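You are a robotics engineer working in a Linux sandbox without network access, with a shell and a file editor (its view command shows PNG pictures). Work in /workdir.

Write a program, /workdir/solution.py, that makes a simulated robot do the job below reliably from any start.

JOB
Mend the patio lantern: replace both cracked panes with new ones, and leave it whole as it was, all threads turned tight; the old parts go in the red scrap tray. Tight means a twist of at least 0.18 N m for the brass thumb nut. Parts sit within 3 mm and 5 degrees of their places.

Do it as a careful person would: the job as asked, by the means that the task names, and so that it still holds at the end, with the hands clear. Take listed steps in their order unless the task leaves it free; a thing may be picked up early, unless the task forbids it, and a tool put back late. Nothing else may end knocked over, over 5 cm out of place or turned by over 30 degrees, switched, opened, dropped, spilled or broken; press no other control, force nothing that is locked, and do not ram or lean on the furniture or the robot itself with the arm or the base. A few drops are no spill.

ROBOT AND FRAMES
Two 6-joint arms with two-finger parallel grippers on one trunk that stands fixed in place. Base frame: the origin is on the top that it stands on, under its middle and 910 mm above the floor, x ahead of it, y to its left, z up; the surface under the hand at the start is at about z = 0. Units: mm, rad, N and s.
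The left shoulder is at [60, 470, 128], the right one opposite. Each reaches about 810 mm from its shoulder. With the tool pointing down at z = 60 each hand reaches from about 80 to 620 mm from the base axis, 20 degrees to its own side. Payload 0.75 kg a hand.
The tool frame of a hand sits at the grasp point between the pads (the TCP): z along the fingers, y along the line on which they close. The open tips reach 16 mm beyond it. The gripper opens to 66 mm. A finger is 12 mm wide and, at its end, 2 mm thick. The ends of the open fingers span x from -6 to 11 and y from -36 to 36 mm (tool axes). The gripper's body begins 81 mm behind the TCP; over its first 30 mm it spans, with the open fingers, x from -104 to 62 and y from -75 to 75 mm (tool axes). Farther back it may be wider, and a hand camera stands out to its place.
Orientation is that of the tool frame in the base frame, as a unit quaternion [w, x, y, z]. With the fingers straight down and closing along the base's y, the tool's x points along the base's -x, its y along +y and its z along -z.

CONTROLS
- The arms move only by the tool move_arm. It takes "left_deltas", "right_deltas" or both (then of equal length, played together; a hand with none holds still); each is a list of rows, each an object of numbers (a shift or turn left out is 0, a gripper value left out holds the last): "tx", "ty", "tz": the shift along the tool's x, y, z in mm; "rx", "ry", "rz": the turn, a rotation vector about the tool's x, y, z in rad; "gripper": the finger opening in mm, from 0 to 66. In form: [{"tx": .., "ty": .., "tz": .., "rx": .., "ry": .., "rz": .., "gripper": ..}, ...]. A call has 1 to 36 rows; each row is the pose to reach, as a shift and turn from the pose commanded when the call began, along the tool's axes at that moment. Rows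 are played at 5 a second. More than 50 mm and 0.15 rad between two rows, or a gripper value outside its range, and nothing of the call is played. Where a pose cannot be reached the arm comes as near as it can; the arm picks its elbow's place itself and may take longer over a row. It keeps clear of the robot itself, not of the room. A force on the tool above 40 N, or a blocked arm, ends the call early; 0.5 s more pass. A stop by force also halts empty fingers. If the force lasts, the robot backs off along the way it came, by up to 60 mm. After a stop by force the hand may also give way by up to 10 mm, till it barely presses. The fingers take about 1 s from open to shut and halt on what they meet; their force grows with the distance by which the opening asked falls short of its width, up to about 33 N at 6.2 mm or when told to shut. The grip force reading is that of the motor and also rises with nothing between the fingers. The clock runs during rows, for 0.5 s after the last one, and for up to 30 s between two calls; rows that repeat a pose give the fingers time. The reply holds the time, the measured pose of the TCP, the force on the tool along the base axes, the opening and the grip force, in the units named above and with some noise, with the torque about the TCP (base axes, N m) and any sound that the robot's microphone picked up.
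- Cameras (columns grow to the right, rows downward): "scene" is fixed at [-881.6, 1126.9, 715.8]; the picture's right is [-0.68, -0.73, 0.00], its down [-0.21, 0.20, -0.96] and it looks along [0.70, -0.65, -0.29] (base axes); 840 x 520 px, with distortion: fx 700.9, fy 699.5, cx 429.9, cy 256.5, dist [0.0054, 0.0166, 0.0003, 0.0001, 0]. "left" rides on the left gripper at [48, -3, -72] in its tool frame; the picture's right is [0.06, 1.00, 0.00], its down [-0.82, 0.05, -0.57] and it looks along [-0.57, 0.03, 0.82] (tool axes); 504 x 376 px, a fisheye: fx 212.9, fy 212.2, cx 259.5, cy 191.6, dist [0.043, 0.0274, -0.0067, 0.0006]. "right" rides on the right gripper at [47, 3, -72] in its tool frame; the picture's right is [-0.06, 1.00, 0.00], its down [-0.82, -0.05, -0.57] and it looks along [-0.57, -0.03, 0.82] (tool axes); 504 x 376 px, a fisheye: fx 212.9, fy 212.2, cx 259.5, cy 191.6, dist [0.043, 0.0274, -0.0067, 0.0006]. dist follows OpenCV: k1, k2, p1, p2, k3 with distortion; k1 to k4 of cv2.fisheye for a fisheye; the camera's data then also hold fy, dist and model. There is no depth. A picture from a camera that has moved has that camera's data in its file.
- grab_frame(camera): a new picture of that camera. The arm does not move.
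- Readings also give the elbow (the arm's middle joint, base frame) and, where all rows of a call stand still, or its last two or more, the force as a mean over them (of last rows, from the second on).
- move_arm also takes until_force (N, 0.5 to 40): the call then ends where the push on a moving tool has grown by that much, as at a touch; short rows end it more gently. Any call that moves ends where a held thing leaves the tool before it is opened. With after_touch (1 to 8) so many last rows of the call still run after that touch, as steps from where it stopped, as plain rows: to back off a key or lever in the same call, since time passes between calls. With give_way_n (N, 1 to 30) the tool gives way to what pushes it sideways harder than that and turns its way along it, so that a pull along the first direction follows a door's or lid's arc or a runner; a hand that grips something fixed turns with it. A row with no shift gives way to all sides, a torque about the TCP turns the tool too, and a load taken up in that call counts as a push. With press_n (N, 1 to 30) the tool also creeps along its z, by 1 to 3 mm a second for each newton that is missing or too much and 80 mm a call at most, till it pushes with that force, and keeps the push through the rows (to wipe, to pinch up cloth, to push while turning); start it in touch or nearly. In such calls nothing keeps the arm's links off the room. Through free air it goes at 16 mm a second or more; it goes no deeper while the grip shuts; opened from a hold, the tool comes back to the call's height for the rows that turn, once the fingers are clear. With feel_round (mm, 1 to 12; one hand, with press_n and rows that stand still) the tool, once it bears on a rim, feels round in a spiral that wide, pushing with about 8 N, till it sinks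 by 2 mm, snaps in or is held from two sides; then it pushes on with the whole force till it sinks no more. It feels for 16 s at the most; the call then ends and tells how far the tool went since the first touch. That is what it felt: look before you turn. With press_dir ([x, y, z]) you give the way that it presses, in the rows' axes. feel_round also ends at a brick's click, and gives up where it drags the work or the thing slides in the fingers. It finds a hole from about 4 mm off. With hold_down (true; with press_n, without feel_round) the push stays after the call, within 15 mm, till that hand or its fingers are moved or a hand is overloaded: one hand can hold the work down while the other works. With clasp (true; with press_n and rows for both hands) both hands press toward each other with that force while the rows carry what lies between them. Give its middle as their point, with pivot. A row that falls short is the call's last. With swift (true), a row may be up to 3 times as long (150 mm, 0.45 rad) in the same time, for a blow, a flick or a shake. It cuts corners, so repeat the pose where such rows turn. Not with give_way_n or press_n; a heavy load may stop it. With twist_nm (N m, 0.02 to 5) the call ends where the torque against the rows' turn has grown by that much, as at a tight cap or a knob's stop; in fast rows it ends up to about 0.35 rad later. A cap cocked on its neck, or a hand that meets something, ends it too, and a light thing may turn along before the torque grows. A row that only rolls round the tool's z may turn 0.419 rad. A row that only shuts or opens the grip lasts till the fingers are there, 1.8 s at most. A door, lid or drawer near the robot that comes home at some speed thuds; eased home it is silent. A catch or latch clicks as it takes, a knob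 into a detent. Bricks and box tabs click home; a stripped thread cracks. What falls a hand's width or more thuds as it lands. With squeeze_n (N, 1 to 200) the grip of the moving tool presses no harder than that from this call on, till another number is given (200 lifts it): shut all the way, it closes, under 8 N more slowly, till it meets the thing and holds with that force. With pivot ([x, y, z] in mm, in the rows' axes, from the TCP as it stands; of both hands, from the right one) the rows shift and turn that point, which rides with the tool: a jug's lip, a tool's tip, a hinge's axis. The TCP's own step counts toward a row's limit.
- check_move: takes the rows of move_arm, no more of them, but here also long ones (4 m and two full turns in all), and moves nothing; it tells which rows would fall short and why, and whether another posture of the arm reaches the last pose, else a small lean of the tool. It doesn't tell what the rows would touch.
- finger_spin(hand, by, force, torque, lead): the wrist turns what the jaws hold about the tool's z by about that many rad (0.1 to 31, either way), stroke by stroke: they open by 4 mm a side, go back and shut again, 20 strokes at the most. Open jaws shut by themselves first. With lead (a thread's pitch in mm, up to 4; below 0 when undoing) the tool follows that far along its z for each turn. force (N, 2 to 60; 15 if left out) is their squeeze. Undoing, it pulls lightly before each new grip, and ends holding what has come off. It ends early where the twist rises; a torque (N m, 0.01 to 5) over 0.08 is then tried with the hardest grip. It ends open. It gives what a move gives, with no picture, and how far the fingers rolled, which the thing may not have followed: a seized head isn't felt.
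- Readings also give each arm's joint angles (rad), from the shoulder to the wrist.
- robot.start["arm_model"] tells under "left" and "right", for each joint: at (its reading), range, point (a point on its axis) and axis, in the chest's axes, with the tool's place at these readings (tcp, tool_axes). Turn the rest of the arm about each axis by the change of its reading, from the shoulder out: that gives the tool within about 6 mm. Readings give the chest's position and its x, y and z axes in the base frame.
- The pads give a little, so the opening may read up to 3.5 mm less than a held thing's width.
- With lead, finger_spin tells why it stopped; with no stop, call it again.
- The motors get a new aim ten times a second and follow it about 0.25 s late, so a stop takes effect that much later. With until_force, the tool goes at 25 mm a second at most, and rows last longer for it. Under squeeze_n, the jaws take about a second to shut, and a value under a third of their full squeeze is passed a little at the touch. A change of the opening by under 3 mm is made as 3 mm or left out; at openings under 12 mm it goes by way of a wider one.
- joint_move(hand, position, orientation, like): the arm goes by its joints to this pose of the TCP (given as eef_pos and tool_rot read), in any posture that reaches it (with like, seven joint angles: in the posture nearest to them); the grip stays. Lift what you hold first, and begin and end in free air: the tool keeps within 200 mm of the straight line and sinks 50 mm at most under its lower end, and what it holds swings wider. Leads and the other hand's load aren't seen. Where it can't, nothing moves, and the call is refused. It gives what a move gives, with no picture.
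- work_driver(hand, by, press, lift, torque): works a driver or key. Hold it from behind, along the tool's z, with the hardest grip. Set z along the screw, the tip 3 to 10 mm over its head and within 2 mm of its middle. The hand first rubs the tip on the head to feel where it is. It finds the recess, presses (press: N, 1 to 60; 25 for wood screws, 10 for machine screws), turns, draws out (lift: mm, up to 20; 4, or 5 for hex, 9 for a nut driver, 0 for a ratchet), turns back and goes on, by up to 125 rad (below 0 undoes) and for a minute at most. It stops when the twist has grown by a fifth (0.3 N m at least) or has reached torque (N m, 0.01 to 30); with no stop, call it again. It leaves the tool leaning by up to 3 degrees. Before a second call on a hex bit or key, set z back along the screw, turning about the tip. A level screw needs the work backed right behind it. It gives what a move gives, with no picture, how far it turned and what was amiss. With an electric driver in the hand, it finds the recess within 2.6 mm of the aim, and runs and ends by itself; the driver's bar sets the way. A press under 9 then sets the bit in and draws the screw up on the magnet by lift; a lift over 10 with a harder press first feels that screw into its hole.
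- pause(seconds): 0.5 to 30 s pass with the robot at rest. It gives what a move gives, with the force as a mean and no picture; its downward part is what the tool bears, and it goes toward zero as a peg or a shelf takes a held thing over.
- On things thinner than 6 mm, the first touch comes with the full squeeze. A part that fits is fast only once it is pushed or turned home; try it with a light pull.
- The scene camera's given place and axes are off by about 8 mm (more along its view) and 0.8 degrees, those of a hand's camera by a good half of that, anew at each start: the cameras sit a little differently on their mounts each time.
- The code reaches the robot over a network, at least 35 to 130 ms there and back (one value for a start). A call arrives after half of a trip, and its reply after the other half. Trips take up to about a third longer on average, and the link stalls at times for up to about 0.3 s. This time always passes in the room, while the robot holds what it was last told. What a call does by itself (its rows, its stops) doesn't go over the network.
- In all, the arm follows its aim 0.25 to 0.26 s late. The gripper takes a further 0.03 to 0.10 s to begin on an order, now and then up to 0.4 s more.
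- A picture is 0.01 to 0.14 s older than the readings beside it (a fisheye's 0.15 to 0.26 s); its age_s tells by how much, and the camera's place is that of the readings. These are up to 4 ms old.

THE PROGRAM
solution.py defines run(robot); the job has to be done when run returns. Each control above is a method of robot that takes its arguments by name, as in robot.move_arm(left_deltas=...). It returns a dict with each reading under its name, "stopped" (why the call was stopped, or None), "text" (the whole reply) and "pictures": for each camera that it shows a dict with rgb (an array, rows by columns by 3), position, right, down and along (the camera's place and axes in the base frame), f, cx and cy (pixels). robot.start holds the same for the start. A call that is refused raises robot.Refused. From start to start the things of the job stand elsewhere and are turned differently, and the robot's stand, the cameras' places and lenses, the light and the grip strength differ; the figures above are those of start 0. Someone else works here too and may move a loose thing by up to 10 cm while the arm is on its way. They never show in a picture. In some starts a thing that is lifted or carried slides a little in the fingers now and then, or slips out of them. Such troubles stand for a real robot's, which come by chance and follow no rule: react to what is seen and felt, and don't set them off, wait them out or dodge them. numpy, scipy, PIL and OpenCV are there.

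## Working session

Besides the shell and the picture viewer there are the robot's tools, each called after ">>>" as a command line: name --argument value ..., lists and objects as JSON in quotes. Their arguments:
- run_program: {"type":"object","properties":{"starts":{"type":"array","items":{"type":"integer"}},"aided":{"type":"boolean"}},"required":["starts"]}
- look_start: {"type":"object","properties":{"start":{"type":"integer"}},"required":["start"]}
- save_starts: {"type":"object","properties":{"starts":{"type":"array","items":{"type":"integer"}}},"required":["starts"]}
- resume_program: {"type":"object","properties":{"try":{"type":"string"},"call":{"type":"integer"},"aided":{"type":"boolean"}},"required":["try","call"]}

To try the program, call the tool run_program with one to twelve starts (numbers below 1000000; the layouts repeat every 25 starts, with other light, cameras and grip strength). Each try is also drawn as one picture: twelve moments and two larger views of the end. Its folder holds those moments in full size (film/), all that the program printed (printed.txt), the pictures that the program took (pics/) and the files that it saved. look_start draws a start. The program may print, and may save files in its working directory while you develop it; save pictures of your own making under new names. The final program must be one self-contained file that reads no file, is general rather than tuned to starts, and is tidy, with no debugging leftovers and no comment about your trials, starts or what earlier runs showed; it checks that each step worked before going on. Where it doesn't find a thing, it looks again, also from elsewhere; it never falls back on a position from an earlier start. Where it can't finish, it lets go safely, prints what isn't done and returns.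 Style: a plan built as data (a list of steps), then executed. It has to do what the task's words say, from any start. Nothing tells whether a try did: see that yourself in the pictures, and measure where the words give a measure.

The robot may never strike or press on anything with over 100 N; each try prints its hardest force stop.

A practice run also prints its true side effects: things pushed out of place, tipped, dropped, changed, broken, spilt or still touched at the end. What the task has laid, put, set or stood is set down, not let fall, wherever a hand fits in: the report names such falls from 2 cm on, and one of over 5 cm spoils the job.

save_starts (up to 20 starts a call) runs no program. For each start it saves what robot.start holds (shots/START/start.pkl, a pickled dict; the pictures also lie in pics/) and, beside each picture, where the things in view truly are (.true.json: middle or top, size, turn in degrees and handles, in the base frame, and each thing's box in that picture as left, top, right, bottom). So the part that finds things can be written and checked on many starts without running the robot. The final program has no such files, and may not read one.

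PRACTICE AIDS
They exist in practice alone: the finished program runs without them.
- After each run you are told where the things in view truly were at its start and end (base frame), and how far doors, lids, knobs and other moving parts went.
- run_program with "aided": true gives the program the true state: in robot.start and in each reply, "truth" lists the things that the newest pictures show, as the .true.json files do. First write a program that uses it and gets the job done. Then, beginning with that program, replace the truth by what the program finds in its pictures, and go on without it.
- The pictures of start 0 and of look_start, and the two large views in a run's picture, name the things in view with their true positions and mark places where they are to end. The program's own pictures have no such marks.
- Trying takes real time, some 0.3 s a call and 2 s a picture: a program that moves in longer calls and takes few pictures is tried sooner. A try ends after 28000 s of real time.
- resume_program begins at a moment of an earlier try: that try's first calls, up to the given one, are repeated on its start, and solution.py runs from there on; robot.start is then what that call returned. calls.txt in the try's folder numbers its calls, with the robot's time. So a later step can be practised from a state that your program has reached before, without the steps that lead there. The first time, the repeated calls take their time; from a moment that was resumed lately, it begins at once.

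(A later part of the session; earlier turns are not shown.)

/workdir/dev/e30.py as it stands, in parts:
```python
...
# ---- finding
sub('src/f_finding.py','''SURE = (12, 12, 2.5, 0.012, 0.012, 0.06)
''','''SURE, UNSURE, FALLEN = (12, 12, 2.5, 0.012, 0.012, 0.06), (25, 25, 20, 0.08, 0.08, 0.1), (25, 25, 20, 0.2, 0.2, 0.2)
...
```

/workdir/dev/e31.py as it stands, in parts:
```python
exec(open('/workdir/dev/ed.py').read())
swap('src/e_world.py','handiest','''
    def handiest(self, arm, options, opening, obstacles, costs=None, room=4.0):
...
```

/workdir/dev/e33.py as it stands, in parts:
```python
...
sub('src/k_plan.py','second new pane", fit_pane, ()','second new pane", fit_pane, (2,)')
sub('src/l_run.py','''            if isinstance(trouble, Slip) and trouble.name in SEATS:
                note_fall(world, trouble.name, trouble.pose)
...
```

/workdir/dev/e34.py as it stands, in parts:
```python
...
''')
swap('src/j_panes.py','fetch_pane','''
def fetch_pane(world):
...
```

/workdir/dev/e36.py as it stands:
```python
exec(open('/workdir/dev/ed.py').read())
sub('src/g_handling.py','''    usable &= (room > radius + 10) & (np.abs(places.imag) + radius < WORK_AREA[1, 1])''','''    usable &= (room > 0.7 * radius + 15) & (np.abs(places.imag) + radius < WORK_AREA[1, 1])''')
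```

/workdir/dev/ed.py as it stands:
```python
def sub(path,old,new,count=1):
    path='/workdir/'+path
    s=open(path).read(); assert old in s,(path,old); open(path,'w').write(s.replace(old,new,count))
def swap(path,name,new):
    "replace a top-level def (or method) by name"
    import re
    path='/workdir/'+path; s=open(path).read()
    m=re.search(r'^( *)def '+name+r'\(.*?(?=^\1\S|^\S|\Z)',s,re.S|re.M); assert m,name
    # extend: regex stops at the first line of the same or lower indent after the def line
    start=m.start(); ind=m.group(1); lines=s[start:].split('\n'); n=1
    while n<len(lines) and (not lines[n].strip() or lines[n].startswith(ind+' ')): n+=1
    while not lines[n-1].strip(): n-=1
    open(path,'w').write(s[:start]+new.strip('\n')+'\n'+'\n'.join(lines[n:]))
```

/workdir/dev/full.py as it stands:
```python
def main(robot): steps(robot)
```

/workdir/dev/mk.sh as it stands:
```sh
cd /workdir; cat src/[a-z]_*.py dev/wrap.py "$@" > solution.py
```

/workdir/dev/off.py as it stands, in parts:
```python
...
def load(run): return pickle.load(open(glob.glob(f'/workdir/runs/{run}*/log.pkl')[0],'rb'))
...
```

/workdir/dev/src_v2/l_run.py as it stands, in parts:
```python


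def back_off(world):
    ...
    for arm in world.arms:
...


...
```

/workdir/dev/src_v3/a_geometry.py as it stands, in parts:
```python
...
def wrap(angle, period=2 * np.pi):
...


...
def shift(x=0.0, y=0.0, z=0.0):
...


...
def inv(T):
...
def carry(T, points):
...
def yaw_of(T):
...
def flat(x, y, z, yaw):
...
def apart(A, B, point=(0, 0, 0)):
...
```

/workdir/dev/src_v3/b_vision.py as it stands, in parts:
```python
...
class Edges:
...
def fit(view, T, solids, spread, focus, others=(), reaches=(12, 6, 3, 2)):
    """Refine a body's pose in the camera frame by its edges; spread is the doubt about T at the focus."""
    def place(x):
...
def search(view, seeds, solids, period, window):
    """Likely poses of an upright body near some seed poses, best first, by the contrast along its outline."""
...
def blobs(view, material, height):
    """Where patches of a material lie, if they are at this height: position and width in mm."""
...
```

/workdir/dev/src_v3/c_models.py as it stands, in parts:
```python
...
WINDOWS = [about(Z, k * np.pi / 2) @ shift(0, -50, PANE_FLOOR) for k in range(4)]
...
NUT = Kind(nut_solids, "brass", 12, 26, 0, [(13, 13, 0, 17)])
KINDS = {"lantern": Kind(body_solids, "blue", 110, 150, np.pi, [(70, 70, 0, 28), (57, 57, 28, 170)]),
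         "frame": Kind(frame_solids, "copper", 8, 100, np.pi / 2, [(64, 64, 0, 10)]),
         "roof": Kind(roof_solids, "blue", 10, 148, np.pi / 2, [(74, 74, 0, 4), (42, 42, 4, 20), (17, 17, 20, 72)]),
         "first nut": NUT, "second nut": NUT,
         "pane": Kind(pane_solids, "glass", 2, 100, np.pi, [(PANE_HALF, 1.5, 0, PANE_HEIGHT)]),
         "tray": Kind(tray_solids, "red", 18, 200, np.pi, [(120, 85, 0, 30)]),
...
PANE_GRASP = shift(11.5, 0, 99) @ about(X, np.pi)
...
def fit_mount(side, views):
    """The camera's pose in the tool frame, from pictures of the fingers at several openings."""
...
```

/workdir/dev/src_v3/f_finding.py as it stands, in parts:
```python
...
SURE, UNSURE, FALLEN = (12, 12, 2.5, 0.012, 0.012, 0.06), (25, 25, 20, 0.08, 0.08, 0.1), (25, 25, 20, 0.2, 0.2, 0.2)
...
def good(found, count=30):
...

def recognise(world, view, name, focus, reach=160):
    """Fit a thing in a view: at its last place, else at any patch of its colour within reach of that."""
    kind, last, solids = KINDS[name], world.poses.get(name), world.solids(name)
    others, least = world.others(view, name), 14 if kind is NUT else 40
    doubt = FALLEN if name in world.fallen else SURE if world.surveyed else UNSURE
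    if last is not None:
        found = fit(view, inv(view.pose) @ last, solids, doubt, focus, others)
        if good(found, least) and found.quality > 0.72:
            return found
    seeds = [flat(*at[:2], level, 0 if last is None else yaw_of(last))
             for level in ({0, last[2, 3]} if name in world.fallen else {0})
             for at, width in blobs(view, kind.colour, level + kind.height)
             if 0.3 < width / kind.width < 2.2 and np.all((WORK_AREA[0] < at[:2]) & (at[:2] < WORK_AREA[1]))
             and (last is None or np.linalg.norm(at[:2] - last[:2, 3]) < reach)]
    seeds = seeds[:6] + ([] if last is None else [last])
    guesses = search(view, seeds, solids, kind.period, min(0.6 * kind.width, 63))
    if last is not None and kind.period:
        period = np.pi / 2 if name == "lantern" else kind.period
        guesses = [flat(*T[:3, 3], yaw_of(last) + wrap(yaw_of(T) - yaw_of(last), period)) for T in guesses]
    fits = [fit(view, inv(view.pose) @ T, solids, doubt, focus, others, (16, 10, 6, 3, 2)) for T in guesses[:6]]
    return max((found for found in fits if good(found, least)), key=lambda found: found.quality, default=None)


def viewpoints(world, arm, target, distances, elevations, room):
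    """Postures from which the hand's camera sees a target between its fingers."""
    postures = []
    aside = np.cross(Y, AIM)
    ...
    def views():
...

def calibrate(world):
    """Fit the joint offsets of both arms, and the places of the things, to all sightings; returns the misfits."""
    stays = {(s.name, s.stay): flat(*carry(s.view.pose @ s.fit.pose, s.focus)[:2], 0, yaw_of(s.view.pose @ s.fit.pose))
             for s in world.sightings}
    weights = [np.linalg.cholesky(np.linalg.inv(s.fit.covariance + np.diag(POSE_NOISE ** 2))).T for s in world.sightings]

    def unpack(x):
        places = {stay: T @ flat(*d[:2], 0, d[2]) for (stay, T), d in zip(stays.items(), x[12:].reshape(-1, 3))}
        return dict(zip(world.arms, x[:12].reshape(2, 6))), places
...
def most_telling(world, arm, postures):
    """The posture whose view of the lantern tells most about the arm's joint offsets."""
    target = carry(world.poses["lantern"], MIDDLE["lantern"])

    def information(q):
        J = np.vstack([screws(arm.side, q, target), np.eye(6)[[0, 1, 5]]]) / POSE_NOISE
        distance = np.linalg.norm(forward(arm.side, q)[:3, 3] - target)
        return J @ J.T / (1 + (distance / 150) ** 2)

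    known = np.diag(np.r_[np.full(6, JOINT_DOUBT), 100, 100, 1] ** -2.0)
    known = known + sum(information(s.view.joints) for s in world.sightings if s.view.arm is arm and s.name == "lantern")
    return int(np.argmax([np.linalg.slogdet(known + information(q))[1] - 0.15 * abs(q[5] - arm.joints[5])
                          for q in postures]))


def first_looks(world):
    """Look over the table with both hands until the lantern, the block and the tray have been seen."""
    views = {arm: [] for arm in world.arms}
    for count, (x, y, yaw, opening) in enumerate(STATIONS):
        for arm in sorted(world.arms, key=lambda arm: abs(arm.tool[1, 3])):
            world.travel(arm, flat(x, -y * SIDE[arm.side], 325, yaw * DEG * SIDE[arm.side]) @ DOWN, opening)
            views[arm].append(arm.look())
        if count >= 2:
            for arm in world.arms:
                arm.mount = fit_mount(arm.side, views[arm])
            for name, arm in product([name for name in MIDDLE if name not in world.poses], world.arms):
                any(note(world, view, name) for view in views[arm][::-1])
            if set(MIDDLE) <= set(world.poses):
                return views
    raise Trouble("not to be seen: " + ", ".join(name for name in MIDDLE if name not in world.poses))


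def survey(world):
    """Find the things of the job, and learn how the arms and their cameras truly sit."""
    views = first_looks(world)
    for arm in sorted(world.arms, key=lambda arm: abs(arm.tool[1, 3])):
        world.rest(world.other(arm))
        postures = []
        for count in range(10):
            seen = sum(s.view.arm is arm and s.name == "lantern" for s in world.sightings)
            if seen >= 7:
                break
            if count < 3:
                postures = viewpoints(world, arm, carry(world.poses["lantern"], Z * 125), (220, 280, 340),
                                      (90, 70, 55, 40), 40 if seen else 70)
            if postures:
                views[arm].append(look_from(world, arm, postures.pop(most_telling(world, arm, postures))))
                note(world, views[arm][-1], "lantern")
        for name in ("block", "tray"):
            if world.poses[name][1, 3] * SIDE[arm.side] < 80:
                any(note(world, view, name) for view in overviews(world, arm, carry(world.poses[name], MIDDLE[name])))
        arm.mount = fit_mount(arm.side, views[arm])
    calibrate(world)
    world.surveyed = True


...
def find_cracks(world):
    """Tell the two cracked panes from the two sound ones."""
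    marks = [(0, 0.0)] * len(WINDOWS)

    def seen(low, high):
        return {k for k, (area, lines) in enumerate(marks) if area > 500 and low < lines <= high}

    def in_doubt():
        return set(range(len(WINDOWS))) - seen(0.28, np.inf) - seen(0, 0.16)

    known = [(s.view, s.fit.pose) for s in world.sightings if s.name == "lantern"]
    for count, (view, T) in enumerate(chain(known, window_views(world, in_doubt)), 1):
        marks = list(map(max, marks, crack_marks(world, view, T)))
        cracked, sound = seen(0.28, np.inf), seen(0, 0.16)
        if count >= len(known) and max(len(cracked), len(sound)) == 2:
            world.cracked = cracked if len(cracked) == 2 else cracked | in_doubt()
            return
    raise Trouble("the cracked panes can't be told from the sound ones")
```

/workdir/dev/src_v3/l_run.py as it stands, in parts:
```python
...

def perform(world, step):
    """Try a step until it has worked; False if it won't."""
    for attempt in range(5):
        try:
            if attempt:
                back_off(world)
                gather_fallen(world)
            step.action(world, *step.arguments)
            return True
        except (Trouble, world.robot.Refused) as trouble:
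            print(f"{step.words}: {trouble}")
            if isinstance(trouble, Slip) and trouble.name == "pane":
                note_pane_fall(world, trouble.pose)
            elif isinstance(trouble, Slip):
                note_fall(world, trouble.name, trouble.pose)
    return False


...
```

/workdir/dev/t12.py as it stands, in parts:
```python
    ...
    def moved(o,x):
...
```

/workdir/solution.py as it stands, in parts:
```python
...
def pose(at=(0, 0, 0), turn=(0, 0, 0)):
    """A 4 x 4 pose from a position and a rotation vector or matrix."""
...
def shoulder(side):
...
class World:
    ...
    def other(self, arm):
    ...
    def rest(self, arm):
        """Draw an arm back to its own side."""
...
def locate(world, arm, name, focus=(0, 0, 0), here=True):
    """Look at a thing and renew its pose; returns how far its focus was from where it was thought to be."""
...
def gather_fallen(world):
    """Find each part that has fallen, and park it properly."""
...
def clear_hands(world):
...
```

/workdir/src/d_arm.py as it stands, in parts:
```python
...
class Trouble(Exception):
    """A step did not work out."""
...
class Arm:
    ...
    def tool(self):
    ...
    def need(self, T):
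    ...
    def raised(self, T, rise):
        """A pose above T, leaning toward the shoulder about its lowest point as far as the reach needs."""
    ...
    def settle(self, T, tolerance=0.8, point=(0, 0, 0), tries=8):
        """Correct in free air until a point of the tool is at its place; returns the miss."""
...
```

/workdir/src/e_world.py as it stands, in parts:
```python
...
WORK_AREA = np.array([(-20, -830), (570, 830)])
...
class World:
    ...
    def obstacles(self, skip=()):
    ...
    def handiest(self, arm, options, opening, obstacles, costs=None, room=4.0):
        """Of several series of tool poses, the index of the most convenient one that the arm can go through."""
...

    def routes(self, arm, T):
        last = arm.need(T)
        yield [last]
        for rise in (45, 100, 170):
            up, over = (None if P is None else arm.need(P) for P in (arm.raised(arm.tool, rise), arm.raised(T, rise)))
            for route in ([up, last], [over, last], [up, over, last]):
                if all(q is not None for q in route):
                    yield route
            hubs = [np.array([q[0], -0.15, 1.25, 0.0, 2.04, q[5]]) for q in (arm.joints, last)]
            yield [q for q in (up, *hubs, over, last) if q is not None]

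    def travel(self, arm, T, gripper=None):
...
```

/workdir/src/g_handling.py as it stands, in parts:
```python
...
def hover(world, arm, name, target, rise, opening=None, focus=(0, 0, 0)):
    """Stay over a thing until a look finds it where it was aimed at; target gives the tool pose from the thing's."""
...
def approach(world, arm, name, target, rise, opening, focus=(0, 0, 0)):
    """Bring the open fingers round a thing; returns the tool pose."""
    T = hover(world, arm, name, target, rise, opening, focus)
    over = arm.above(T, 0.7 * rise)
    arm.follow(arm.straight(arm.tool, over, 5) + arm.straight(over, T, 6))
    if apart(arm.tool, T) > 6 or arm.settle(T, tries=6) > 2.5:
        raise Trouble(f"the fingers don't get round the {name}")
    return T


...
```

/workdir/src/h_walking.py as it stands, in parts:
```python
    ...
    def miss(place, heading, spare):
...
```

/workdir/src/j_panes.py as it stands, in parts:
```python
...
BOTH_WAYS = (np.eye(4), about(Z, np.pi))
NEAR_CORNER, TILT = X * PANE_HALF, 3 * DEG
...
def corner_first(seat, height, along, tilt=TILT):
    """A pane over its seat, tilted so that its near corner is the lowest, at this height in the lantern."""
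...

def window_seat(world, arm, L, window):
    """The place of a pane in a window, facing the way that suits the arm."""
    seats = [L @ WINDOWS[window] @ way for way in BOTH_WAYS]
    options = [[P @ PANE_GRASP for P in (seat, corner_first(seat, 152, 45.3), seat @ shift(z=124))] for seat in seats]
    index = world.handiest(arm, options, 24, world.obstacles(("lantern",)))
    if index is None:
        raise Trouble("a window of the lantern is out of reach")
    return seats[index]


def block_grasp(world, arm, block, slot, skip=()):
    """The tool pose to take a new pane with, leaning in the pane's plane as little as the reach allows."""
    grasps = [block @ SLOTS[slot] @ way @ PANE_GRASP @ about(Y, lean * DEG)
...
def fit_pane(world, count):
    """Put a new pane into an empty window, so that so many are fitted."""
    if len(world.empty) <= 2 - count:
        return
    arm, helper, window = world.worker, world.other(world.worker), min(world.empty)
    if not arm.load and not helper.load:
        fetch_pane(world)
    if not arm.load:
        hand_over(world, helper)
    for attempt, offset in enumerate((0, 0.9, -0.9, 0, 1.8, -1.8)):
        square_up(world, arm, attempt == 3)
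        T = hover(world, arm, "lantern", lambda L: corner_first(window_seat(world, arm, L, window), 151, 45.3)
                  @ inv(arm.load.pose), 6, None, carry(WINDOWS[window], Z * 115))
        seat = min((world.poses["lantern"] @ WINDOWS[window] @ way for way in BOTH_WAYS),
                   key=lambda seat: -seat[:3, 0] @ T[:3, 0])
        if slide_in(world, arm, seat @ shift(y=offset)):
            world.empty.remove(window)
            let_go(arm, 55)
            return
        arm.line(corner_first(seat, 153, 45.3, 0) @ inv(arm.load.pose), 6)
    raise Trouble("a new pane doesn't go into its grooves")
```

```bash
cd /workdir && cp -r src dev/src_v4 && cat > dev/e1.py <<'EOF'
exec(open('/workdir/dev/ed.py').read())
swap('src/f_finding.py','recognise','''
def recognise(world, view, name, focus, reach=160):
    """Fit a thing in a view: at its last place, else at any patch of its colour within reach of that."""
    kind, last, solids = KINDS[name], world.poses.get(name), world.solids(name)
    others, least = world.others(view, name), 14 if kind is NUT else 40
    doubt = FALLEN if name in world.fallen else SURE if world.surveyed else UNSURE
    if last is not None:
        found = fit(view, inv(view.pose) @ last, solids, doubt, focus, others)
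        if good(found, least) and found.quality > 0.72:
            return found
    seeds = [flat(*at[:2], level, 0 if last is None else yaw_of(last))
             for level in ({0, last[2, 3]} if name in world.fallen else {0})
             for at, width in blobs(view, kind.colour, level + kind.height)
             if 0.3 < width / kind.width < 2.2 and np.all((WORK_AREA[0] < at[:2]) & (at[:2] < WORK_AREA[1]))
             and (last is None or np.linalg.norm(at[:2] - last[:2, 3]) < reach)]
    twins = [T for other, T in world.poses.items() if other != name and KINDS[other] is kind]
    seeds = [T for T in seeds if all(apart(T, twin) > 18 for twin in twins)][:6] + ([] if last is None else [last])
    guesses = search(view, seeds, solids, kind.period, min(0.6 * kind.width, 63))
    if last is not None and kind.period:
        period = np.pi / 2 if name == "lantern" and world.surveyed else kind.period
        guesses = [flat(*T[:3, 3], yaw_of(last) + wrap(yaw_of(T) - yaw_of(last), period)) for T in guesses]
    fits = [fit(view, inv(view.pose) @ T, solids, doubt, focus, others, (16, 10, 6, 3, 2)) for T in guesses[:6]]
    fits = [found for found in fits
            if good(found, least) and all(apart(view.pose @ found.pose, twin) > 18 for twin in twins)]
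    return max(fits, key=lambda found: found.quality, default=None)
''')
sub('src/f_finding.py','''def calibrate(world):''','''def sightings_of(world, name, arm=None):
    """The sightings of a thing at its present place."""
    found = [s for s in world.sightings if s.name == name]
    return [s for s in found if s.stay == found[-1].stay and arm in (None, s.view.arm)]


def calibrate(world):''')
sub('src/f_finding.py','''    known = known + sum(information(s.view.joints) for s in world.sightings if s.view.arm is arm and s.name == "lantern")
''','''    known = known + sum(information(s.view.joints) for s in sightings_of(world, "lantern", arm))
''')
sub('src/f_finding.py','''            seen = sum(s.view.arm is arm and s.name == "lantern" for s in world.sightings)
''','''            seen = len(sightings_of(world, "lantern", arm))
''')
sub('src/f_finding.py','''        arm.mount = fit_mount(arm.side, views[arm])
    calibrate(world)
    world.surveyed = True''','''        arm.mount = fit_mount(arm.side, views[arm])
    calibrate(world)
    if min(len(sightings_of(world, "lantern", arm)) for arm in world.arms) < 4:
        raise Trouble("the lantern has not been seen well enough")
    world.surveyed = True''')
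sub('src/f_finding.py','''    known = [(s.view, s.fit.pose) for s in world.sightings if s.name == "lantern"]''','''    known = [(s.view, s.fit.pose) for s in sightings_of(world, "lantern")]''')
swap('src/e_world.py','routes','''
    def routes(self, arm, T):
        """Ways to a tool pose as series of postures, the low and short ones first."""
        last = arm.need(T)
        ends = [[None if P is None else arm.need(P) for P in (arm.raised(arm.tool, rise), arm.raised(T, rise))]
                for rise in (45, 100, 170, 230)]
        hubs = [np.array([q[0], -0.15, 1.25, 0.0, 2.04, q[5]]) for q in (arm.joints, last)]
        ways = [[]] + [way for up, over in ends for way in ([up], [over], [up, over])]
        ways += [[up, *hubs, over] for up, over in ends]
        return [[q for q in way if q is not None] + [last] for way in ways]
''')
sub('src/g_handling.py','''    if apart(arm.tool, T) > 6 or arm.settle(T, tries=6) > 2.5:''','''    miss = arm.tool[:3, 3] - T[:3, 3]
    if np.linalg.norm([*miss[:2], max(miss[2], 0)]) > 6 or arm.settle(T, tries=6) > 2.5:''')
swap('src/j_panes.py','window_seat','''
def window_seat(world, arm, L, window):
    """The place of a pane in a window; if the arm can, with the near corner at the long stud, which leaves more room."""
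    seats = [WINDOWS[window] @ way for way in BOTH_WAYS]
    options = [[L @ P @ PANE_GRASP for P in (seat, corner_first(seat, 152, 45.3), seat @ shift(z=124))]
               for seat in seats]
    index = world.handiest(arm, options, 24, world.obstacles(("lantern",)),
                           [float(np.prod(carry(seat, NEAR_CORNER)[:2]) < 0) for seat in seats])
    if index is None:
        raise Trouble("a window of the lantern is out of reach")
    return L @ seats[index]
''')
sub('src/j_panes.py','''        T = hover(world, arm, "lantern", lambda L: corner_first(window_seat(world, arm, L, window), 151, 45.3)
                  @ inv(arm.load.pose), 6, None, carry(WINDOWS[window], Z * 115))
''','''        for rise in (36, 6):
            T = hover(world, arm, "lantern", target, rise, None, carry(WINDOWS[window], Z * 115))
''')
sub('src/j_panes.py','''    """Put a new pane into an empty window, so that so many are fitted."""
''','''    """Put a new pane into an empty window, so that so many are fitted."""
    def target(L):
        return corner_first(window_seat(world, arm, L, window), 151, 45.3) @ inv(arm.load.pose)

''')
EOF
python3 dev/e1.py && grep -c "recognise" runs/032_start*/out.txt && for d in runs/032_start*/ runs/027_start*/; do echo $d $(awk '/=== STEP 1 /{exit} /recognise left lantern \(/{l++} /recognise right lantern \(/{r++} END{print l, r}' $d/out.txt); done
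```

```text
runs/032_start26/out.txt:77
runs/032_start31/out.txt:60
runs/032_start34/out.txt:57
runs/032_start35/out.txt:55
runs/032_start36/out.txt:64
runs/032_start38/out.txt:61
runs/032_start39/out.txt:72
runs/032_start41/out.txt:59
runs/032_start26/ 7 7
runs/032_start31/ 1
runs/032_start34/ 7 7
runs/032_start35/ 7 7
runs/032_start36/ 7 7
runs/032_start38/ 7 7
runs/032_start39/ 7 7
runs/032_start41/ 7 7
runs/027_start0/ 7 7
runs/027_start1/ 7 7
runs/027_start15/ 7 7
runs/027_start18/ 7 7
runs/027_start2/ 7 7
runs/027_start3/ 7 7
runs/027_start4/ 7 7
runs/027_start7/ 7 7
```

```bash
cd /workdir && for d in runs/032_start{36,38,39} runs/027_start{2,3} runs/026_start3; do echo "== $d"; grep -E "measure_load|pane_ends|!!!|   #.*(left|slid|thud|slip)" $d/out.txt | cut -c1-170; done
```

```text
== runs/032_start36
[155 t349] measure_load True first nut in hand [-0.25 -0.1  20.36  0.11  0.83  0.  ] 
[214 t467] measure_load True second nut in hand [-0.3  -0.07 19.8  -0.2   0.52 -0.16] 
[251 t524] measure_load True roof in hand [  -1.05    0.1    42.22    0.23    0.26 -135.02] 
[286 t580] measure_load True frame in hand [  0.4  -53.05  13.94  -0.1   -0.02 -89.93] 
[394 t775] pane_ends -0.5 0.2 
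[447 t855] pane_ends -0.2 0.2 
[511 t960] measure_load True frame in hand [ -0.2  -53.14  19.76  -0.03   0.3  -89.98] 
[568 t1037] measure_load True roof in hand [  -2.36    0.15   44.6     0.68   -0.09 -134.98] 
[609 t1099] measure_load True first nut in hand [ -1.27  -0.04  21.54  -0.44   0.83 -45.12] 
   # 698 move_arm ['stopped in row 15 (left hand): the torque grew by the amount asked; the commanded pose is now the measured one']
[722 t1294] measure_load True second nut in hand [-1.35 -0.18 21.14  0.24  1.23  0.3 ] 
   # 777 move_arm ['stopped in row 15 (left hand): the torque grew by the amount asked; the commanded pose is now the measured one']
== runs/032_start38
[134 t320] measure_load True first nut in hand [-0.49 -0.1  17.78 -0.04  0.13  0.  ] 
[196 t451] measure_load True second nut in hand [ 0.19 -0.14 19.05 -0.02  0.19 -0.  ] 
[229 t511] measure_load True roof in hand [-0.55 -0.13 57.33  0.11  0.01 45.25] 
[258 t561] measure_load True frame in hand [ 0.14 52.78 22.17  1.47  0.82  0.09] 
[391 t845] pane_ends 2.0 1.0 
[447 t927] pane_ends 5.2 0.2 
[469 t956] pane_ends 3.5 -0.8 
[496 t991] pane_ends -0.8 -0.5 
   # 555 move_arm ['stopped in row 9 (right hand): the held thing left the tool; the commanded pose is now the measured one']
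!!! [555] put back the frame: the frame has slipped out of the fingers
[573 t1123] measure_load True frame in hand [ 0.22 52.73 23.69  1.62  1.4   0.06] 
[614 t1201] measure_load True frame in hand [ 1.12 52.9  20.74  0.58 -0.19  0.17] 
[663 t1270] measure_load True roof in hand [ 0.47 -0.15 42.24  0.24 -0.23 44.83] 
[701 t1327] measure_load True first nut in hand [ -0.47  -0.08  17.89  -0.49   0.84 -44.89] 
[817 t1537] measure_load True second nut in hand [ 0.56 -0.05 18.05 -0.07  0.49 -0.16] 
== runs/032_start39
[154 t347] measure_load True first nut in hand [-0.56  0.04 17.43 -0.2   0.04 -0.  ] 
[215 t480] measure_load True second nut in hand [-0.52 -0.07 16.93 -0.12  0.66  0.  ] 
[250 t541] measure_load True roof in hand [   0.39    0.28   42.62   -0.32   -0.1  -134.87] 
[281 t596] measure_load True frame in hand [   0.36   53.     18.08   -0.83    0.18 -179.98] 
[405 t861] pane_ends 3.8 -0.8 
[427 t890] pane_ends -0.2 -0.2 
[480 t968] pane_ends 1.5 -1.2 
[499 t992] pane_ends 5.2 -2.8 
[521 t1021] pane_ends -0.2 -0.2 
   # 585 move_arm ['heard: thud', 'stopped in row 15 (left hand): the held thing left the tool; the commanded pose is now the measured one']
!!! [585] put back the frame: the frame has slipped out of the fingers
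[603 t1167] measure_load True frame in hand [  0.1  -53.01  14.42  -0.34   0.64  -0.01] 
   # 636 move_arm ['stopped in row 8 (left hand): the held thing left the tool; the commanded pose is now the measured one']
!!! [636] put back the frame: the frame has slipped out of the fingers
[653 t1258] measure_load True frame in hand [  0.1  -52.83  20.95  -2.11  -0.04 -89.99] 
[691 t1317] measure_load True frame in hand [  1.1  -53.01  16.35  -0.06  -0.16 -90.06] 
[740 t1385] measure_load True roof in hand [  -0.1     0.25   42.59    0.16   -0.19 -135.12] 
[779 t1443] measure_load True first nut in hand [  0.17   0.06  18.12  -0.33   0.58 -45.01] 
   # 840 move_arm ['stopped in row 3 (left hand): the torque grew by the amount asked; the commanded pose is now the measured one']
[874 t1611] measure_load True second nut in hand [-2.21 -0.06 19.88  0.03  2.38 -0.01] 
   # 932 move_arm ['stopped in row 15 (left hand): the torque grew by the amount asked; the commanded pose is now the measured one']
== runs/027_start2
[131 t317] measure_load True first nut in hand [-0.43 -0.13 17.6  -0.17  0.25  0.01] 
[198 t458] measure_load True second nut in hand [-0.42 -0.03 17.53 -0.13  0.23 -0.01] 
[226 t503] measure_load True roof in hand [  -0.21   -0.13   41.24    0.17    0.49 -134.99] 
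[255 t555] measure_load True frame in hand [  -0.06   52.42   25.73   -1.85    4.49 -179.84] 
[366 t793] pane_ends -1.2 -0.2 
[402 t846] pane_ends 1.5 -1.2 
[427 t884] pane_ends -0.8 -0.5 
[482 t964] pane_ends 3.2 -1.8 
[511 t1006] pane_ends -0.5 -0.2 
[538 t1048] pane_ends 3.8 -1.8 
[562 t1083] pane_ends -0.2 0.0 
[631 t1185] measure_load True frame in hand [   2.79   52.95   15.1     0.5    -0.22 -179.82] 
[683 t1261] measure_load True roof in hand [   0.75   -0.22   40.24    0.21    0.38 -135.03] 
[726 t1327] measure_load True first nut in hand [ -1.23  -0.05  18.35  -0.73   1.4  -44.89] 
[814 t1491] measure_load True second nut in hand [-0.39 -0.17 16.81  0.47  0.22 44.9 ] 
== runs/027_start3
[112 t289] measure_load True first nut in hand [ 0.06 -0.03 18.44 -0.07  0.52  0.  ] 
[177 t431] measure_load True second nut in hand [-1.86  0.04 18.46  0.03  0.15 -0.  ] 
[209 t488] measure_load True roof in hand [   0.87    0.2    44.89    0.04   -0.09 -135.06] 
[242 t546] measure_load True frame in hand [  0.52  53.04  14.73  -0.22  -0.08 179.85] 
[361 t764] pane_ends 0.2 0.5 
[438 t892] pane_ends -3.0 -2.8 
[504 t992] measure_load True frame in hand [ -0.57 -52.55  24.91  -2.39   1.46  -0.11] 
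[563 t1089] measure_load True roof in hand [   1.13    0.07   45.45   -0.06    0.34 -135.39] 
[592 t1138] measure_load True roof in hand [   1.34    0.22   45.36   -0.49    0.22 -135.42] 
!!! [617] put back the roof: the roof doesn't go on the studs
[625 t1202] measure_load True roof in hand [   1.77    0.18   45.2    -1.26    0.44 -135.41] 
[673 t1288] measure_load True roof in hand [   1.88    0.08   45.55   -0.24    0.44 -135.21] 
[725 t1384] measure_load True first nut in hand [  0.09  -0.    18.07  -0.2    0.84 -45.28] 
   # 778 move_arm ['stopped in row 15 (left hand): the torque grew by the amount asked; the commanded pose is now the measured one']
[803 t1539] measure_load True second nut in hand [-0.93  0.04 19.94 -0.1   1.   -0.18] 
   # 857 move_arm ['stopped in row 15 (left hand): the torque grew by the amount asked; the commanded pose is now the measured one']
== runs/026_start3
[113 t272] measure_load first nut in hand [ 0.69 -0.   18.99 -0.19  0.24  0.  ] 
[179 t411] measure_load second nut in hand [-1.2  -0.03 19.33  0.01  1.35  0.  ] 
[209 t467] measure_load roof in hand [   0.97    0.21   45.34    0.08   -0.14 -135.11] 
[241 t531] measure_load frame in hand [  0.65  53.04  14.55  -0.64   0.22 180.  ] 
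   # 505 move_arm ['stopped in row 4 (left hand): the held thing left the tool; the commanded pose is now the measured one']
!!! [505] put back the frame: the frame has slipped out of the fingers
!!! [506] put back the frame: the frame has slipped out of the fingers
!!! [507] put back the frame: the frame has slipped out of the fingers
!!! [507] GAVE UP at 11
```

```bash
cd /workdir && cat > dev/e2.py <<'EOF'
exec(open('/workdir/dev/ed.py').read())
sub('src/l_run.py','''def perform(world, step):''','''def look_round(world):
    """Look at all things anew, since one that is in the way may have been moved."""
    for name in list(world.poses):
        arm = min(world.arms, key=lambda arm: apart(world.poses[name], pose(shoulder(arm.side))))
        world.rest(world.other(arm))
        locate(world, arm, name, here=False)
    clear_hands(world)


def perform(world, step):''')
sub('src/l_run.py','''    for attempt in range(5):''','''    for attempt in range(6):''')
sub('src/l_run.py','''                gather_fallen(world)
''','''                gather_fallen(world)
            if attempt == 3:
                look_round(world)
''')
EOF
python3 dev/e2.py && sh dev/mk.sh dev/full.py && python3 -c "import ast;ast.parse(open('solution.py').read())"
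```

```text
(no output)
```

>>> run_program --starts '[31,35,42,44,45,46,47,48,49]' --aided true

```text
start 31: the program ran to its end; ended at 1570 s after 822 calls; force stops 0; side effects: none; picture: runs/033_start31/film.png
truly, at the start (base frame, mm): patio lantern middle [159.0, -72.0, 85.0], turned -4.0 degrees; lantern pane middle [233.0, -310.0, 65.0], turned 92.0 degrees; lantern pane middle [180.0, -313.0, 65.0], turned 92.0 degrees; lantern pane middle [162.0, -22.0, 85.0], turned -4.0 degrees; lantern pane middle [109.0, -68.0, 85.0], turned 86.0 degrees; lantern frame middle [159.0, -72.0, 148.0], turned -4.0 degrees; lantern roof middle [159.0, -72.0, 189.0], turned -4.0 degrees; brass thumb nut middle [103.0, -120.0, 165.0], turned -4.0 degrees; brass thumb nut middle [215.0, -23.0, 165.0], turned -4.0 degrees; cracked pane middle [155.0, -122.0, 85.0], turned -4.0 degrees; cracked pane middle [209.0, -75.0, 85.0], turned 86.0 degrees; scrap tray top [206.0, 174.0, 4.0], turned 117.0 degrees; pane block middle [207.0, -312.0, 17.0], turned 92.0 degrees; red scrap tray middle [206.0, 174.0, 15.0], turned 117.0 degrees
truly, at the end (base frame, mm): patio lantern middle [165.0, -62.0, 85.0], turned -5.0 degrees; lantern pane middle [215.0, -65.0, 85.0], turned -95.0 degrees; lantern pane middle [160.0, -112.0, 85.0], turned -5.0 degrees; lantern pane middle [169.0, -12.0, 85.0], turned -5.0 degrees; lantern pane middle [115.0, -58.0, 85.0], turned 85.0 degrees; lantern frame middle [165.0, -62.0, 148.0], turned -5.0 degrees; lantern roof middle [165.0, -61.0, 189.0], turned -5.0 degrees; brass thumb nut middle [108.0, -110.0, 165.0], turned -38.0 degrees; brass thumb nut middle [221.0, -14.0, 165.0], turned -2.0 degrees; cracked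 pane middle [194.0, 220.0, 6.0], turned 32.0 degrees; cracked pane middle [221.0, 156.0, 8.0], turned 172.0 degrees; scrap tray top [206.0, 174.0, 4.0], turned 117.0 degrees; pane block middle [206.0, -312.0, 17.0], turned 92.0 degrees

start 35: the program ran to its end; ended at 1631 s after 843 calls; force stops 0; side effects: none; picture: runs/033_start35/film.png
truly, at the start (base frame, mm): patio lantern middle [173.0, 4.0, 85.0], turned 102.0 degrees; lantern pane middle [240.0, -213.0, 65.0], turned 110.0 degrees; lantern pane middle [190.0, -232.0, 65.0], turned 110.0 degrees; lantern pane middle [124.0, -7.0, 85.0], turned 102.0 degrees; lantern pane middle [183.0, -45.0, 85.0], turned -168.0 degrees; lantern frame middle [173.0, 4.0, 148.0], turned 102.0 degrees; lantern roof middle [173.0, 4.0, 189.0], turned 102.0 degrees; brass thumb nut middle [235.0, -37.0, 165.0], turned 102.0 degrees; brass thumb nut middle [110.0, 44.0, 165.0], turned 102.0 degrees; cracked pane middle [222.0, 14.0, 85.0], turned 102.0 degrees; cracked pane middle [162.0, 53.0, 85.0], turned -168.0 degrees; scrap tray top [241.0, 268.0, 4.0], turned 61.0 degrees; pane block middle [215.0, -222.0, 17.0], turned 110.0 degrees; red scrap tray middle [241.0, 268.0, 15.0], turned 61.0 degrees
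truly, at the end (base frame, mm): patio lantern middle [165.0, -2.0, 85.0], turned 105.0 degrees; lantern pane middle [152.0, 46.0, 85.0], turned 15.0 degrees; lantern pane middle [213.0, 10.0, 85.0], turned 105.0 degrees; lantern pane middle [116.0, -14.0, 85.0], turned 105.0 degrees; lantern pane middle [178.0, -51.0, 85.0], turned -165.0 degrees; lantern frame middle [165.0, -2.0, 148.0], turned 105.0 degrees; lantern roof middle [166.0, -3.0, 189.0], turned 105.0 degrees; brass thumb nut middle [229.0, -39.0, 165.0], turned 131.0 degrees; brass thumb nut middle [100.0, 35.0, 165.0], turned 153.0 degrees; cracked pane middle [225.0, 240.0, 6.0], turned -49.0 degrees; cracked pane middle [216.0, 233.0, 9.0], turned 131.0 degrees; scrap tray top [241.0, 268.0, 4.0], turned 61.0 degrees; red scrap tray middle [241.0, 268.0, 15.0], turned 61.0 degrees; pane block middle [216.0, -222.0, 17.0], turned 110.0 degrees

start 42: the program ran to its end; ended at 1588 s after 800 calls; force stops 0; side effects: none; picture: runs/033_start42/film.png
truly, at the start (base frame, mm): patio lantern middle [191.0, -31.0, 85.0], turned 1.0 degrees; lantern pane middle [284.0, -280.0, 65.0], turned 101.0 degrees; lantern pane middle [232.0, -290.0, 65.0], turned 101.0 degrees; lantern pane middle [190.0, 19.0, 85.0], turned 1.0 degrees; lantern pane middle [141.0, -32.0, 85.0], turned 91.0 degrees; lantern frame middle [191.0, -31.0, 148.0], turned 1.0 degrees; lantern roof middle [191.0, -31.0, 189.0], turned 1.0 degrees; brass thumb nut middle [140.0, -84.0, 165.0], turned 1.0 degrees; brass thumb nut middle [243.0, 23.0, 165.0], turned 1.0 degrees; cracked pane middle [192.0, -81.0, 85.0], turned 1.0 degrees; cracked pane middle [241.0, -29.0, 85.0], turned 91.0 degrees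; scrap tray top [279.0, 214.0, 4.0], turned 90.0 degrees; pane block middle [258.0, -285.0, 17.0], turned 101.0 degrees; red scrap tray middle [279.0, 214.0, 15.0], turned 90.0 degrees
truly, at the end (base frame, mm): patio lantern middle [194.0, -29.0, 85.0], turned 7.0 degrees; lantern pane middle [243.0, -24.0, 85.0], turned -83.0 degrees; lantern pane middle [200.0, -79.0, 85.0], turned 7.0 degrees; lantern pane middle [188.0, 21.0, 85.0], turned 7.0 degrees; lantern pane middle [144.0, -35.0, 85.0], turned 97.0 degrees; lantern frame middle [193.0, -30.0, 148.0], turned 7.0 degrees; lantern roof middle [193.0, -30.0, 189.0], turned 7.0 degrees; brass thumb nut middle [148.0, -87.0, 165.0], turned -48.0 degrees; brass thumb nut middle [240.0, 29.0, 165.0], turned 70.0 degrees; cracked pane middle [278.0, 188.0, 6.0], turned -19.0 degrees; cracked pane middle [279.0, 177.0, 9.0], turned 149.0 degrees; scrap tray top [279.0, 214.0, 4.0], turned 90.0 degrees; pane block middle [259.0, -285.0, 17.0], turned 101.0 degrees; red scrap tray middle [279.0, 214.0, 15.0], turned 90.0 degrees
[656] put back the second nut: the fingers have missed the second nut

start 44: the program ran to its end; ended at 1568 s after 819 calls; force stops 0; side effects: none; picture: runs/033_start44/film.png
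truly, at the start (base frame, mm): patio lantern middle [185.0, -18.0, 85.0], turned 42.0 degrees; lantern pane middle [259.0, -291.0, 65.0], turned 63.0 degrees; lantern pane middle [211.0, -268.0, 65.0], turned 63.0 degrees; lantern pane middle [151.0, 20.0, 85.0], turned 42.0 degrees; lantern pane middle [148.0, -51.0, 85.0], turned 132.0 degrees; lantern frame middle [185.0, -18.0, 148.0], turned 42.0 degrees; lantern roof middle [185.0, -18.0, 189.0], turned 42.0 degrees; brass thumb nut middle [181.0, -92.0, 165.0], turned 42.0 degrees; brass thumb nut middle [189.0, 57.0, 165.0], turned 42.0 degrees; cracked pane middle [218.0, -55.0, 85.0], turned 42.0 degrees; cracked pane middle [222.0, 16.0, 85.0], turned 132.0 degrees; scrap tray top [294.0, 261.0, 4.0], turned 122.0 degrees; red scrap tray middle [294.0, 261.0, 15.0], turned 122.0 degrees; pane block middle [235.0, -279.0, 17.0], turned 63.0 degrees
truly, at the end (base frame, mm): patio lantern middle [190.0, -21.0, 85.0], turned 40.0 degrees; lantern pane middle [229.0, 11.0, 85.0], turned -50.0 degrees; lantern pane middle [223.0, -60.0, 85.0], turned 40.0 degrees; lantern pane middle [159.0, 17.0, 85.0], turned 40.0 degrees; lantern pane middle [152.0, -54.0, 85.0], turned 130.0 degrees; lantern frame middle [191.0, -22.0, 148.0], turned 40.0 degrees; lantern roof middle [191.0, -21.0, 189.0], turned 40.0 degrees; brass thumb nut middle [184.0, -95.0, 165.0], turned 23.0 degrees; brass thumb nut middle [197.0, 53.0, 165.0], turned 84.0 degrees; cracked pane middle [287.0, 302.0, 6.0], turned 19.0 degrees; cracked pane middle [313.0, 242.0, 8.0], turned 178.0 degrees; scrap tray top [294.0, 261.0, 4.0], turned 122.0 degrees; pane block middle [236.0, -280.0, 17.0], turned 63.0 degrees; red scrap tray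 middle [294.0, 261.0, 15.0], turned 122.0 degrees

start 45: the program ran to its end; ended at 1581 s after 821 calls; force stops 0; side effects: none; picture: runs/033_start45/film.png
truly, at the start (base frame, mm): patio lantern middle [153.0, -75.0, 85.0], turned 114.0 degrees; lantern pane middle [209.0, -328.0, 65.0], turned 82.0 degrees; lantern pane middle [156.0, -320.0, 65.0], turned 82.0 degrees; lantern pane middle [108.0, -95.0, 85.0], turned 114.0 degrees; lantern pane middle [174.0, -121.0, 85.0], turned -156.0 degrees; lantern frame middle [153.0, -75.0, 148.0], turned 114.0 degrees; lantern roof middle [153.0, -75.0, 189.0], turned 114.0 degrees; brass thumb nut middle [223.0, -102.0, 165.0], turned 114.0 degrees; brass thumb nut middle [84.0, -48.0, 165.0], turned 114.0 degrees; cracked pane middle [199.0, -55.0, 85.0], turned 114.0 degrees; cracked pane middle [133.0, -29.0, 85.0], turned -156.0 degrees; scrap tray top [203.0, 217.0, 4.0], turned 61.0 degrees; pane block middle [183.0, -324.0, 17.0], turned 82.0 degrees; red scrap tray middle [203.0, 217.0, 15.0], turned 61.0 degrees
truly, at the end (base frame, mm): patio lantern middle [153.0, -72.0, 85.0], turned 112.0 degrees; lantern pane middle [133.0, -25.0, 85.0], turned 22.0 degrees; lantern pane middle [199.0, -54.0, 85.0], turned 112.0 degrees; lantern pane middle [106.0, -91.0, 85.0], turned 112.0 degrees; lantern pane middle [171.0, -119.0, 85.0], turned -158.0 degrees; lantern frame middle [153.0, -71.0, 148.0], turned 112.0 degrees; lantern roof middle [152.0, -71.0, 189.0], turned 112.0 degrees; brass thumb nut middle [221.0, -101.0, 165.0], turned 102.0 degrees; brass thumb nut middle [84.0, -43.0, 165.0], turned 96.0 degrees; cracked pane middle [192.0, 193.0, 6.0], turned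 -52.0 degrees; cracked pane middle [179.0, 182.0, 9.0], turned 119.0 degrees; scrap tray top [202.0, 217.0, 4.0], turned 61.0 degrees; pane block middle [183.0, -324.0, 17.0], turned 82.0 degrees; red scrap tray middle [202.0, 217.0, 15.0], turned 61.0 degrees

start 46: the program ran to its end; ended at 1800 s after 961 calls; force stops 0; side effects: none; picture: runs/033_start46/film.png
truly, at the start (base frame, mm): patio lantern middle [226.0, 47.0, 85.0], turned -173.0 degrees; lantern pane middle [239.0, 278.0, 65.0], turned -108.0 degrees; lantern pane middle [290.0, 262.0, 65.0], turned -108.0 degrees; lantern pane middle [232.0, -3.0, 85.0], turned -173.0 degrees; lantern pane middle [275.0, 53.0, 85.0], turned -83.0 degrees; lantern frame middle [226.0, 47.0, 148.0], turned -173.0 degrees; lantern roof middle [226.0, 47.0, 189.0], turned -173.0 degrees; brass thumb nut middle [271.0, 106.0, 165.0], turned -173.0 degrees; brass thumb nut middle [180.0, -12.0, 165.0], turned -173.0 degrees; cracked pane middle [219.0, 96.0, 85.0], turned -173.0 degrees; scrap tray top [295.0, -204.0, 4.0], turned -58.0 degrees; pane block middle [265.0, 270.0, 17.0], turned -108.0 degrees; red scrap tray middle [295.0, -204.0, 15.0], turned -58.0 degrees
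truly, at the end (base frame, mm): patio lantern middle [237.0, 46.0, 85.0], turned -166.0 degrees; lantern pane middle [226.0, 94.0, 85.0], turned -166.0 degrees; lantern pane middle [250.0, -2.0, 85.0], turned -166.0 degrees; lantern pane middle [286.0, 58.0, 85.0], turned -76.0 degrees; lantern frame middle [238.0, 46.0, 148.0], turned -166.0 degrees; lantern roof middle [238.0, 46.0, 189.0], turned -166.0 degrees; brass thumb nut middle [275.0, 110.0, 165.0], turned 172.0 degrees; brass thumb nut middle [199.0, -18.0, 165.0], turned 95.0 degrees; cracked pane middle [285.0, -181.0, 6.0], turned -132.0 degrees; cracked pane middle [273.0, -172.0, 9.0], turned -129.0 degrees; scrap tray top [295.0, -203.0, 4.0], turned -58.0 degrees; pane block middle [265.0, 270.0, 17.0], turned -107.0 degrees; red scrap tray middle [295.0, -203.0, 15.0], turned -58.0 degrees
[255] take off the frame: the frame has slipped out of the fingers
[813] tighten the first nut: the fingers have missed the first nut

start 47: the program ran to its end; ended at 2130 s after 1269 calls; force stops 0; side effects: none; picture: runs/033_start47/film.png
truly, at the start (base frame, mm): patio lantern middle [220.0, -55.0, 85.0], turned 92.0 degrees; lantern pane middle [248.0, -353.0, 65.0], turned 58.0 degrees; lantern pane middle [203.0, -325.0, 65.0], turned 58.0 degrees; lantern pane middle [170.0, -57.0, 85.0], turned 92.0 degrees; lantern pane middle [221.0, -105.0, 85.0], turned -178.0 degrees; lantern frame middle [220.0, -55.0, 148.0], turned 92.0 degrees; lantern roof middle [220.0, -55.0, 189.0], turned 92.0 degrees; brass thumb nut middle [274.0, -106.0, 165.0], turned 92.0 degrees; brass thumb nut middle [165.0, -4.0, 165.0], turned 92.0 degrees; cracked pane middle [270.0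, -53.0, 85.0], turned 92.0 degrees; cracked pane middle [218.0, -5.0, 85.0], turned -178.0 degrees; scrap tray top [220.0, 202.0, 4.0], turned 57.0 degrees; pane block middle [225.0, -339.0, 17.0], turned 58.0 degrees; red scrap tray middle [220.0, 202.0, 15.0], turned 57.0 degrees
truly, at the end (base frame, mm): patio lantern middle [217.0, -66.0, 85.0], turned 96.0 degrees; lantern pane middle [212.0, -16.0, 85.0], turned 6.0 degrees; lantern pane middle [266.0, -61.0, 85.0], turned 96.0 degrees; lantern pane middle [167.0, -72.0, 85.0], turned 96.0 degrees; lantern pane middle [222.0, -116.0, 85.0], turned -173.0 degrees; lantern frame middle [217.0, -67.0, 148.0], turned 96.0 degrees; lantern roof middle [217.0, -67.0, 189.0], turned 96.0 degrees; brass thumb nut middle [275.0, -113.0, 165.0], turned 101.0 degrees; brass thumb nut middle [159.0, -20.0, 165.0], turned 98.0 degrees; cracked pane middle [203.0, 170.0, 6.0], turned -51.0 degrees; cracked pane middle [200.0, 164.0, 9.0], turned 110.0 degrees; scrap tray top [220.0, 202.0, 4.0], turned 57.0 degrees; pane block middle [226.0, -339.0, 17.0], turned 58.0 degrees; red scrap tray middle [220.0, 202.0, 15.0], turned 57.0 degrees
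[429] fit the first new pane: the pane doesn't sit square in the hand
[534] fit the first new pane: the pane doesn't sit square in the hand
[717] fit the second new pane: the pane doesn't sit square in the hand
[1115] tighten the first nut: the fingers have missed the first nut

start 48: the program ran to its end; ended at 1692 s after 920 calls; force stops 0; side effects: none; picture: runs/033_start48/film.png
truly, at the start (base frame, mm): patio lantern middle [229.0, 9.0, 85.0], turned 74.0 degrees; lantern pane middle [224.0, -214.0, 65.0], turned 90.0 degrees; lantern pane middle [171.0, -214.0, 65.0], turned 90.0 degrees; lantern pane middle [181.0, 23.0, 85.0], turned 74.0 degrees; lantern pane middle [215.0, -39.0, 85.0], turned 164.0 degrees; lantern frame middle [229.0, 9.0, 148.0], turned 74.0 degrees; lantern roof middle [229.0, 9.0, 189.0], turned 74.0 degrees; brass thumb nut middle [265.0, -56.0, 165.0], turned 74.0 degrees; brass thumb nut middle [193.0, 74.0, 165.0], turned 74.0 degrees; cracked pane middle [277.0, -5.0, 85.0], turned 74.0 degrees; cracked pane middle [243.0, 57.0, 85.0], turned 164.0 degrees; scrap tray top [264.0, 302.0, 4.0], turned 79.0 degrees; red scrap tray middle [264.0, 302.0, 15.0], turned 79.0 degrees; pane block middle [197.0, -214.0, 17.0], turned 90.0 degrees
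truly, at the end (base frame, mm): patio lantern middle [217.0, 6.0, 85.0], turned 76.0 degrees; lantern pane middle [229.0, 54.0, 85.0], turned -14.0 degrees; lantern pane middle [265.0, -7.0, 85.0], turned 76.0 degrees; lantern pane middle [169.0, 18.0, 85.0], turned 76.0 degrees; lantern pane middle [205.0, -43.0, 85.0], turned 166.0 degrees; lantern frame middle [216.0, 5.0, 148.0], turned 76.0 degrees; lantern roof middle [216.0, 5.0, 189.0], turned 76.0 degrees; brass thumb nut middle [255.0, -58.0, 165.0], turned 25.0 degrees; brass thumb nut middle [179.0, 69.0, 165.0], turned 96.0 degrees; cracked pane middle [257.0, 276.0, 6.0], turned -30.0 degrees; cracked pane middle [254.0, 265.0, 9.0], turned 149.0 degrees; scrap tray top [264.0, 302.0, 4.0], turned 79.0 degrees; red scrap tray middle [264.0, 302.0, 15.0], turned 79.0 degrees; pane block middle [200.0, -212.0, 17.0], turned 88.0 degrees

start 49: the program ran to its end; ended at 1391 s after 743 calls; force stops 0; side effects: none; picture: runs/033_start49/film.png
truly, at the start (base frame, mm): patio lantern middle [219.0, -52.0, 85.0], turned 67.0 degrees; lantern pane middle [288.0, -282.0, 65.0], turned 92.0 degrees; lantern pane middle [235.0, -284.0, 65.0], turned 92.0 degrees; lantern pane middle [173.0, -32.0, 85.0], turned 67.0 degrees; lantern pane middle [200.0, -98.0, 85.0], turned 157.0 degrees; lantern frame middle [219.0, -52.0, 148.0], turned 67.0 degrees; lantern roof middle [219.0, -52.0, 189.0], turned 67.0 degrees; brass thumb nut middle [247.0, -120.0, 165.0], turned 67.0 degrees; brass thumb nut middle [191.0, 17.0, 165.0], turned 67.0 degrees; cracked pane middle [265.0, -71.0, 85.0], turned 67.0 degrees; cracked pane middle [239.0, -6.0, 85.0], turned 157.0 degrees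; scrap tray top [225.0, 210.0, 4.0], turned 113.0 degrees; pane block middle [261.0, -283.0, 17.0], turned 92.0 degrees; red scrap tray middle [225.0, 210.0, 15.0], turned 113.0 degrees
truly, at the end (base frame, mm): patio lantern middle [210.0, -55.0, 85.0], turned 66.0 degrees; lantern pane middle [231.0, -9.0, 85.0], turned -24.0 degrees; lantern pane middle [256.0, -75.0, 85.0], turned 66.0 degrees; lantern pane middle [165.0, -35.0, 85.0], turned 66.0 degrees; lantern pane middle [190.0, -101.0, 85.0], turned 156.0 degrees; lantern frame middle [211.0, -54.0, 148.0], turned 66.0 degrees; lantern roof middle [211.0, -54.0, 189.0], turned 66.0 degrees; brass thumb nut middle [237.0, -124.0, 165.0], turned 15.0 degrees; brass thumb nut middle [184.0, 14.0, 165.0], turned 53.0 degrees; cracked pane middle [219.0, 245.0, 6.0], turned 14.0 degrees; cracked pane middle [241.0, 182.0, 8.0], turned 159.0 degrees; scrap tray top [225.0, 210.0, 4.0], turned 113.0 degrees; pane block middle [263.0, -283.0, 17.0], turned 91.0 degrees; red scrap tray middle [225.0, 210.0, 15.0], turned 113.0 degrees
```

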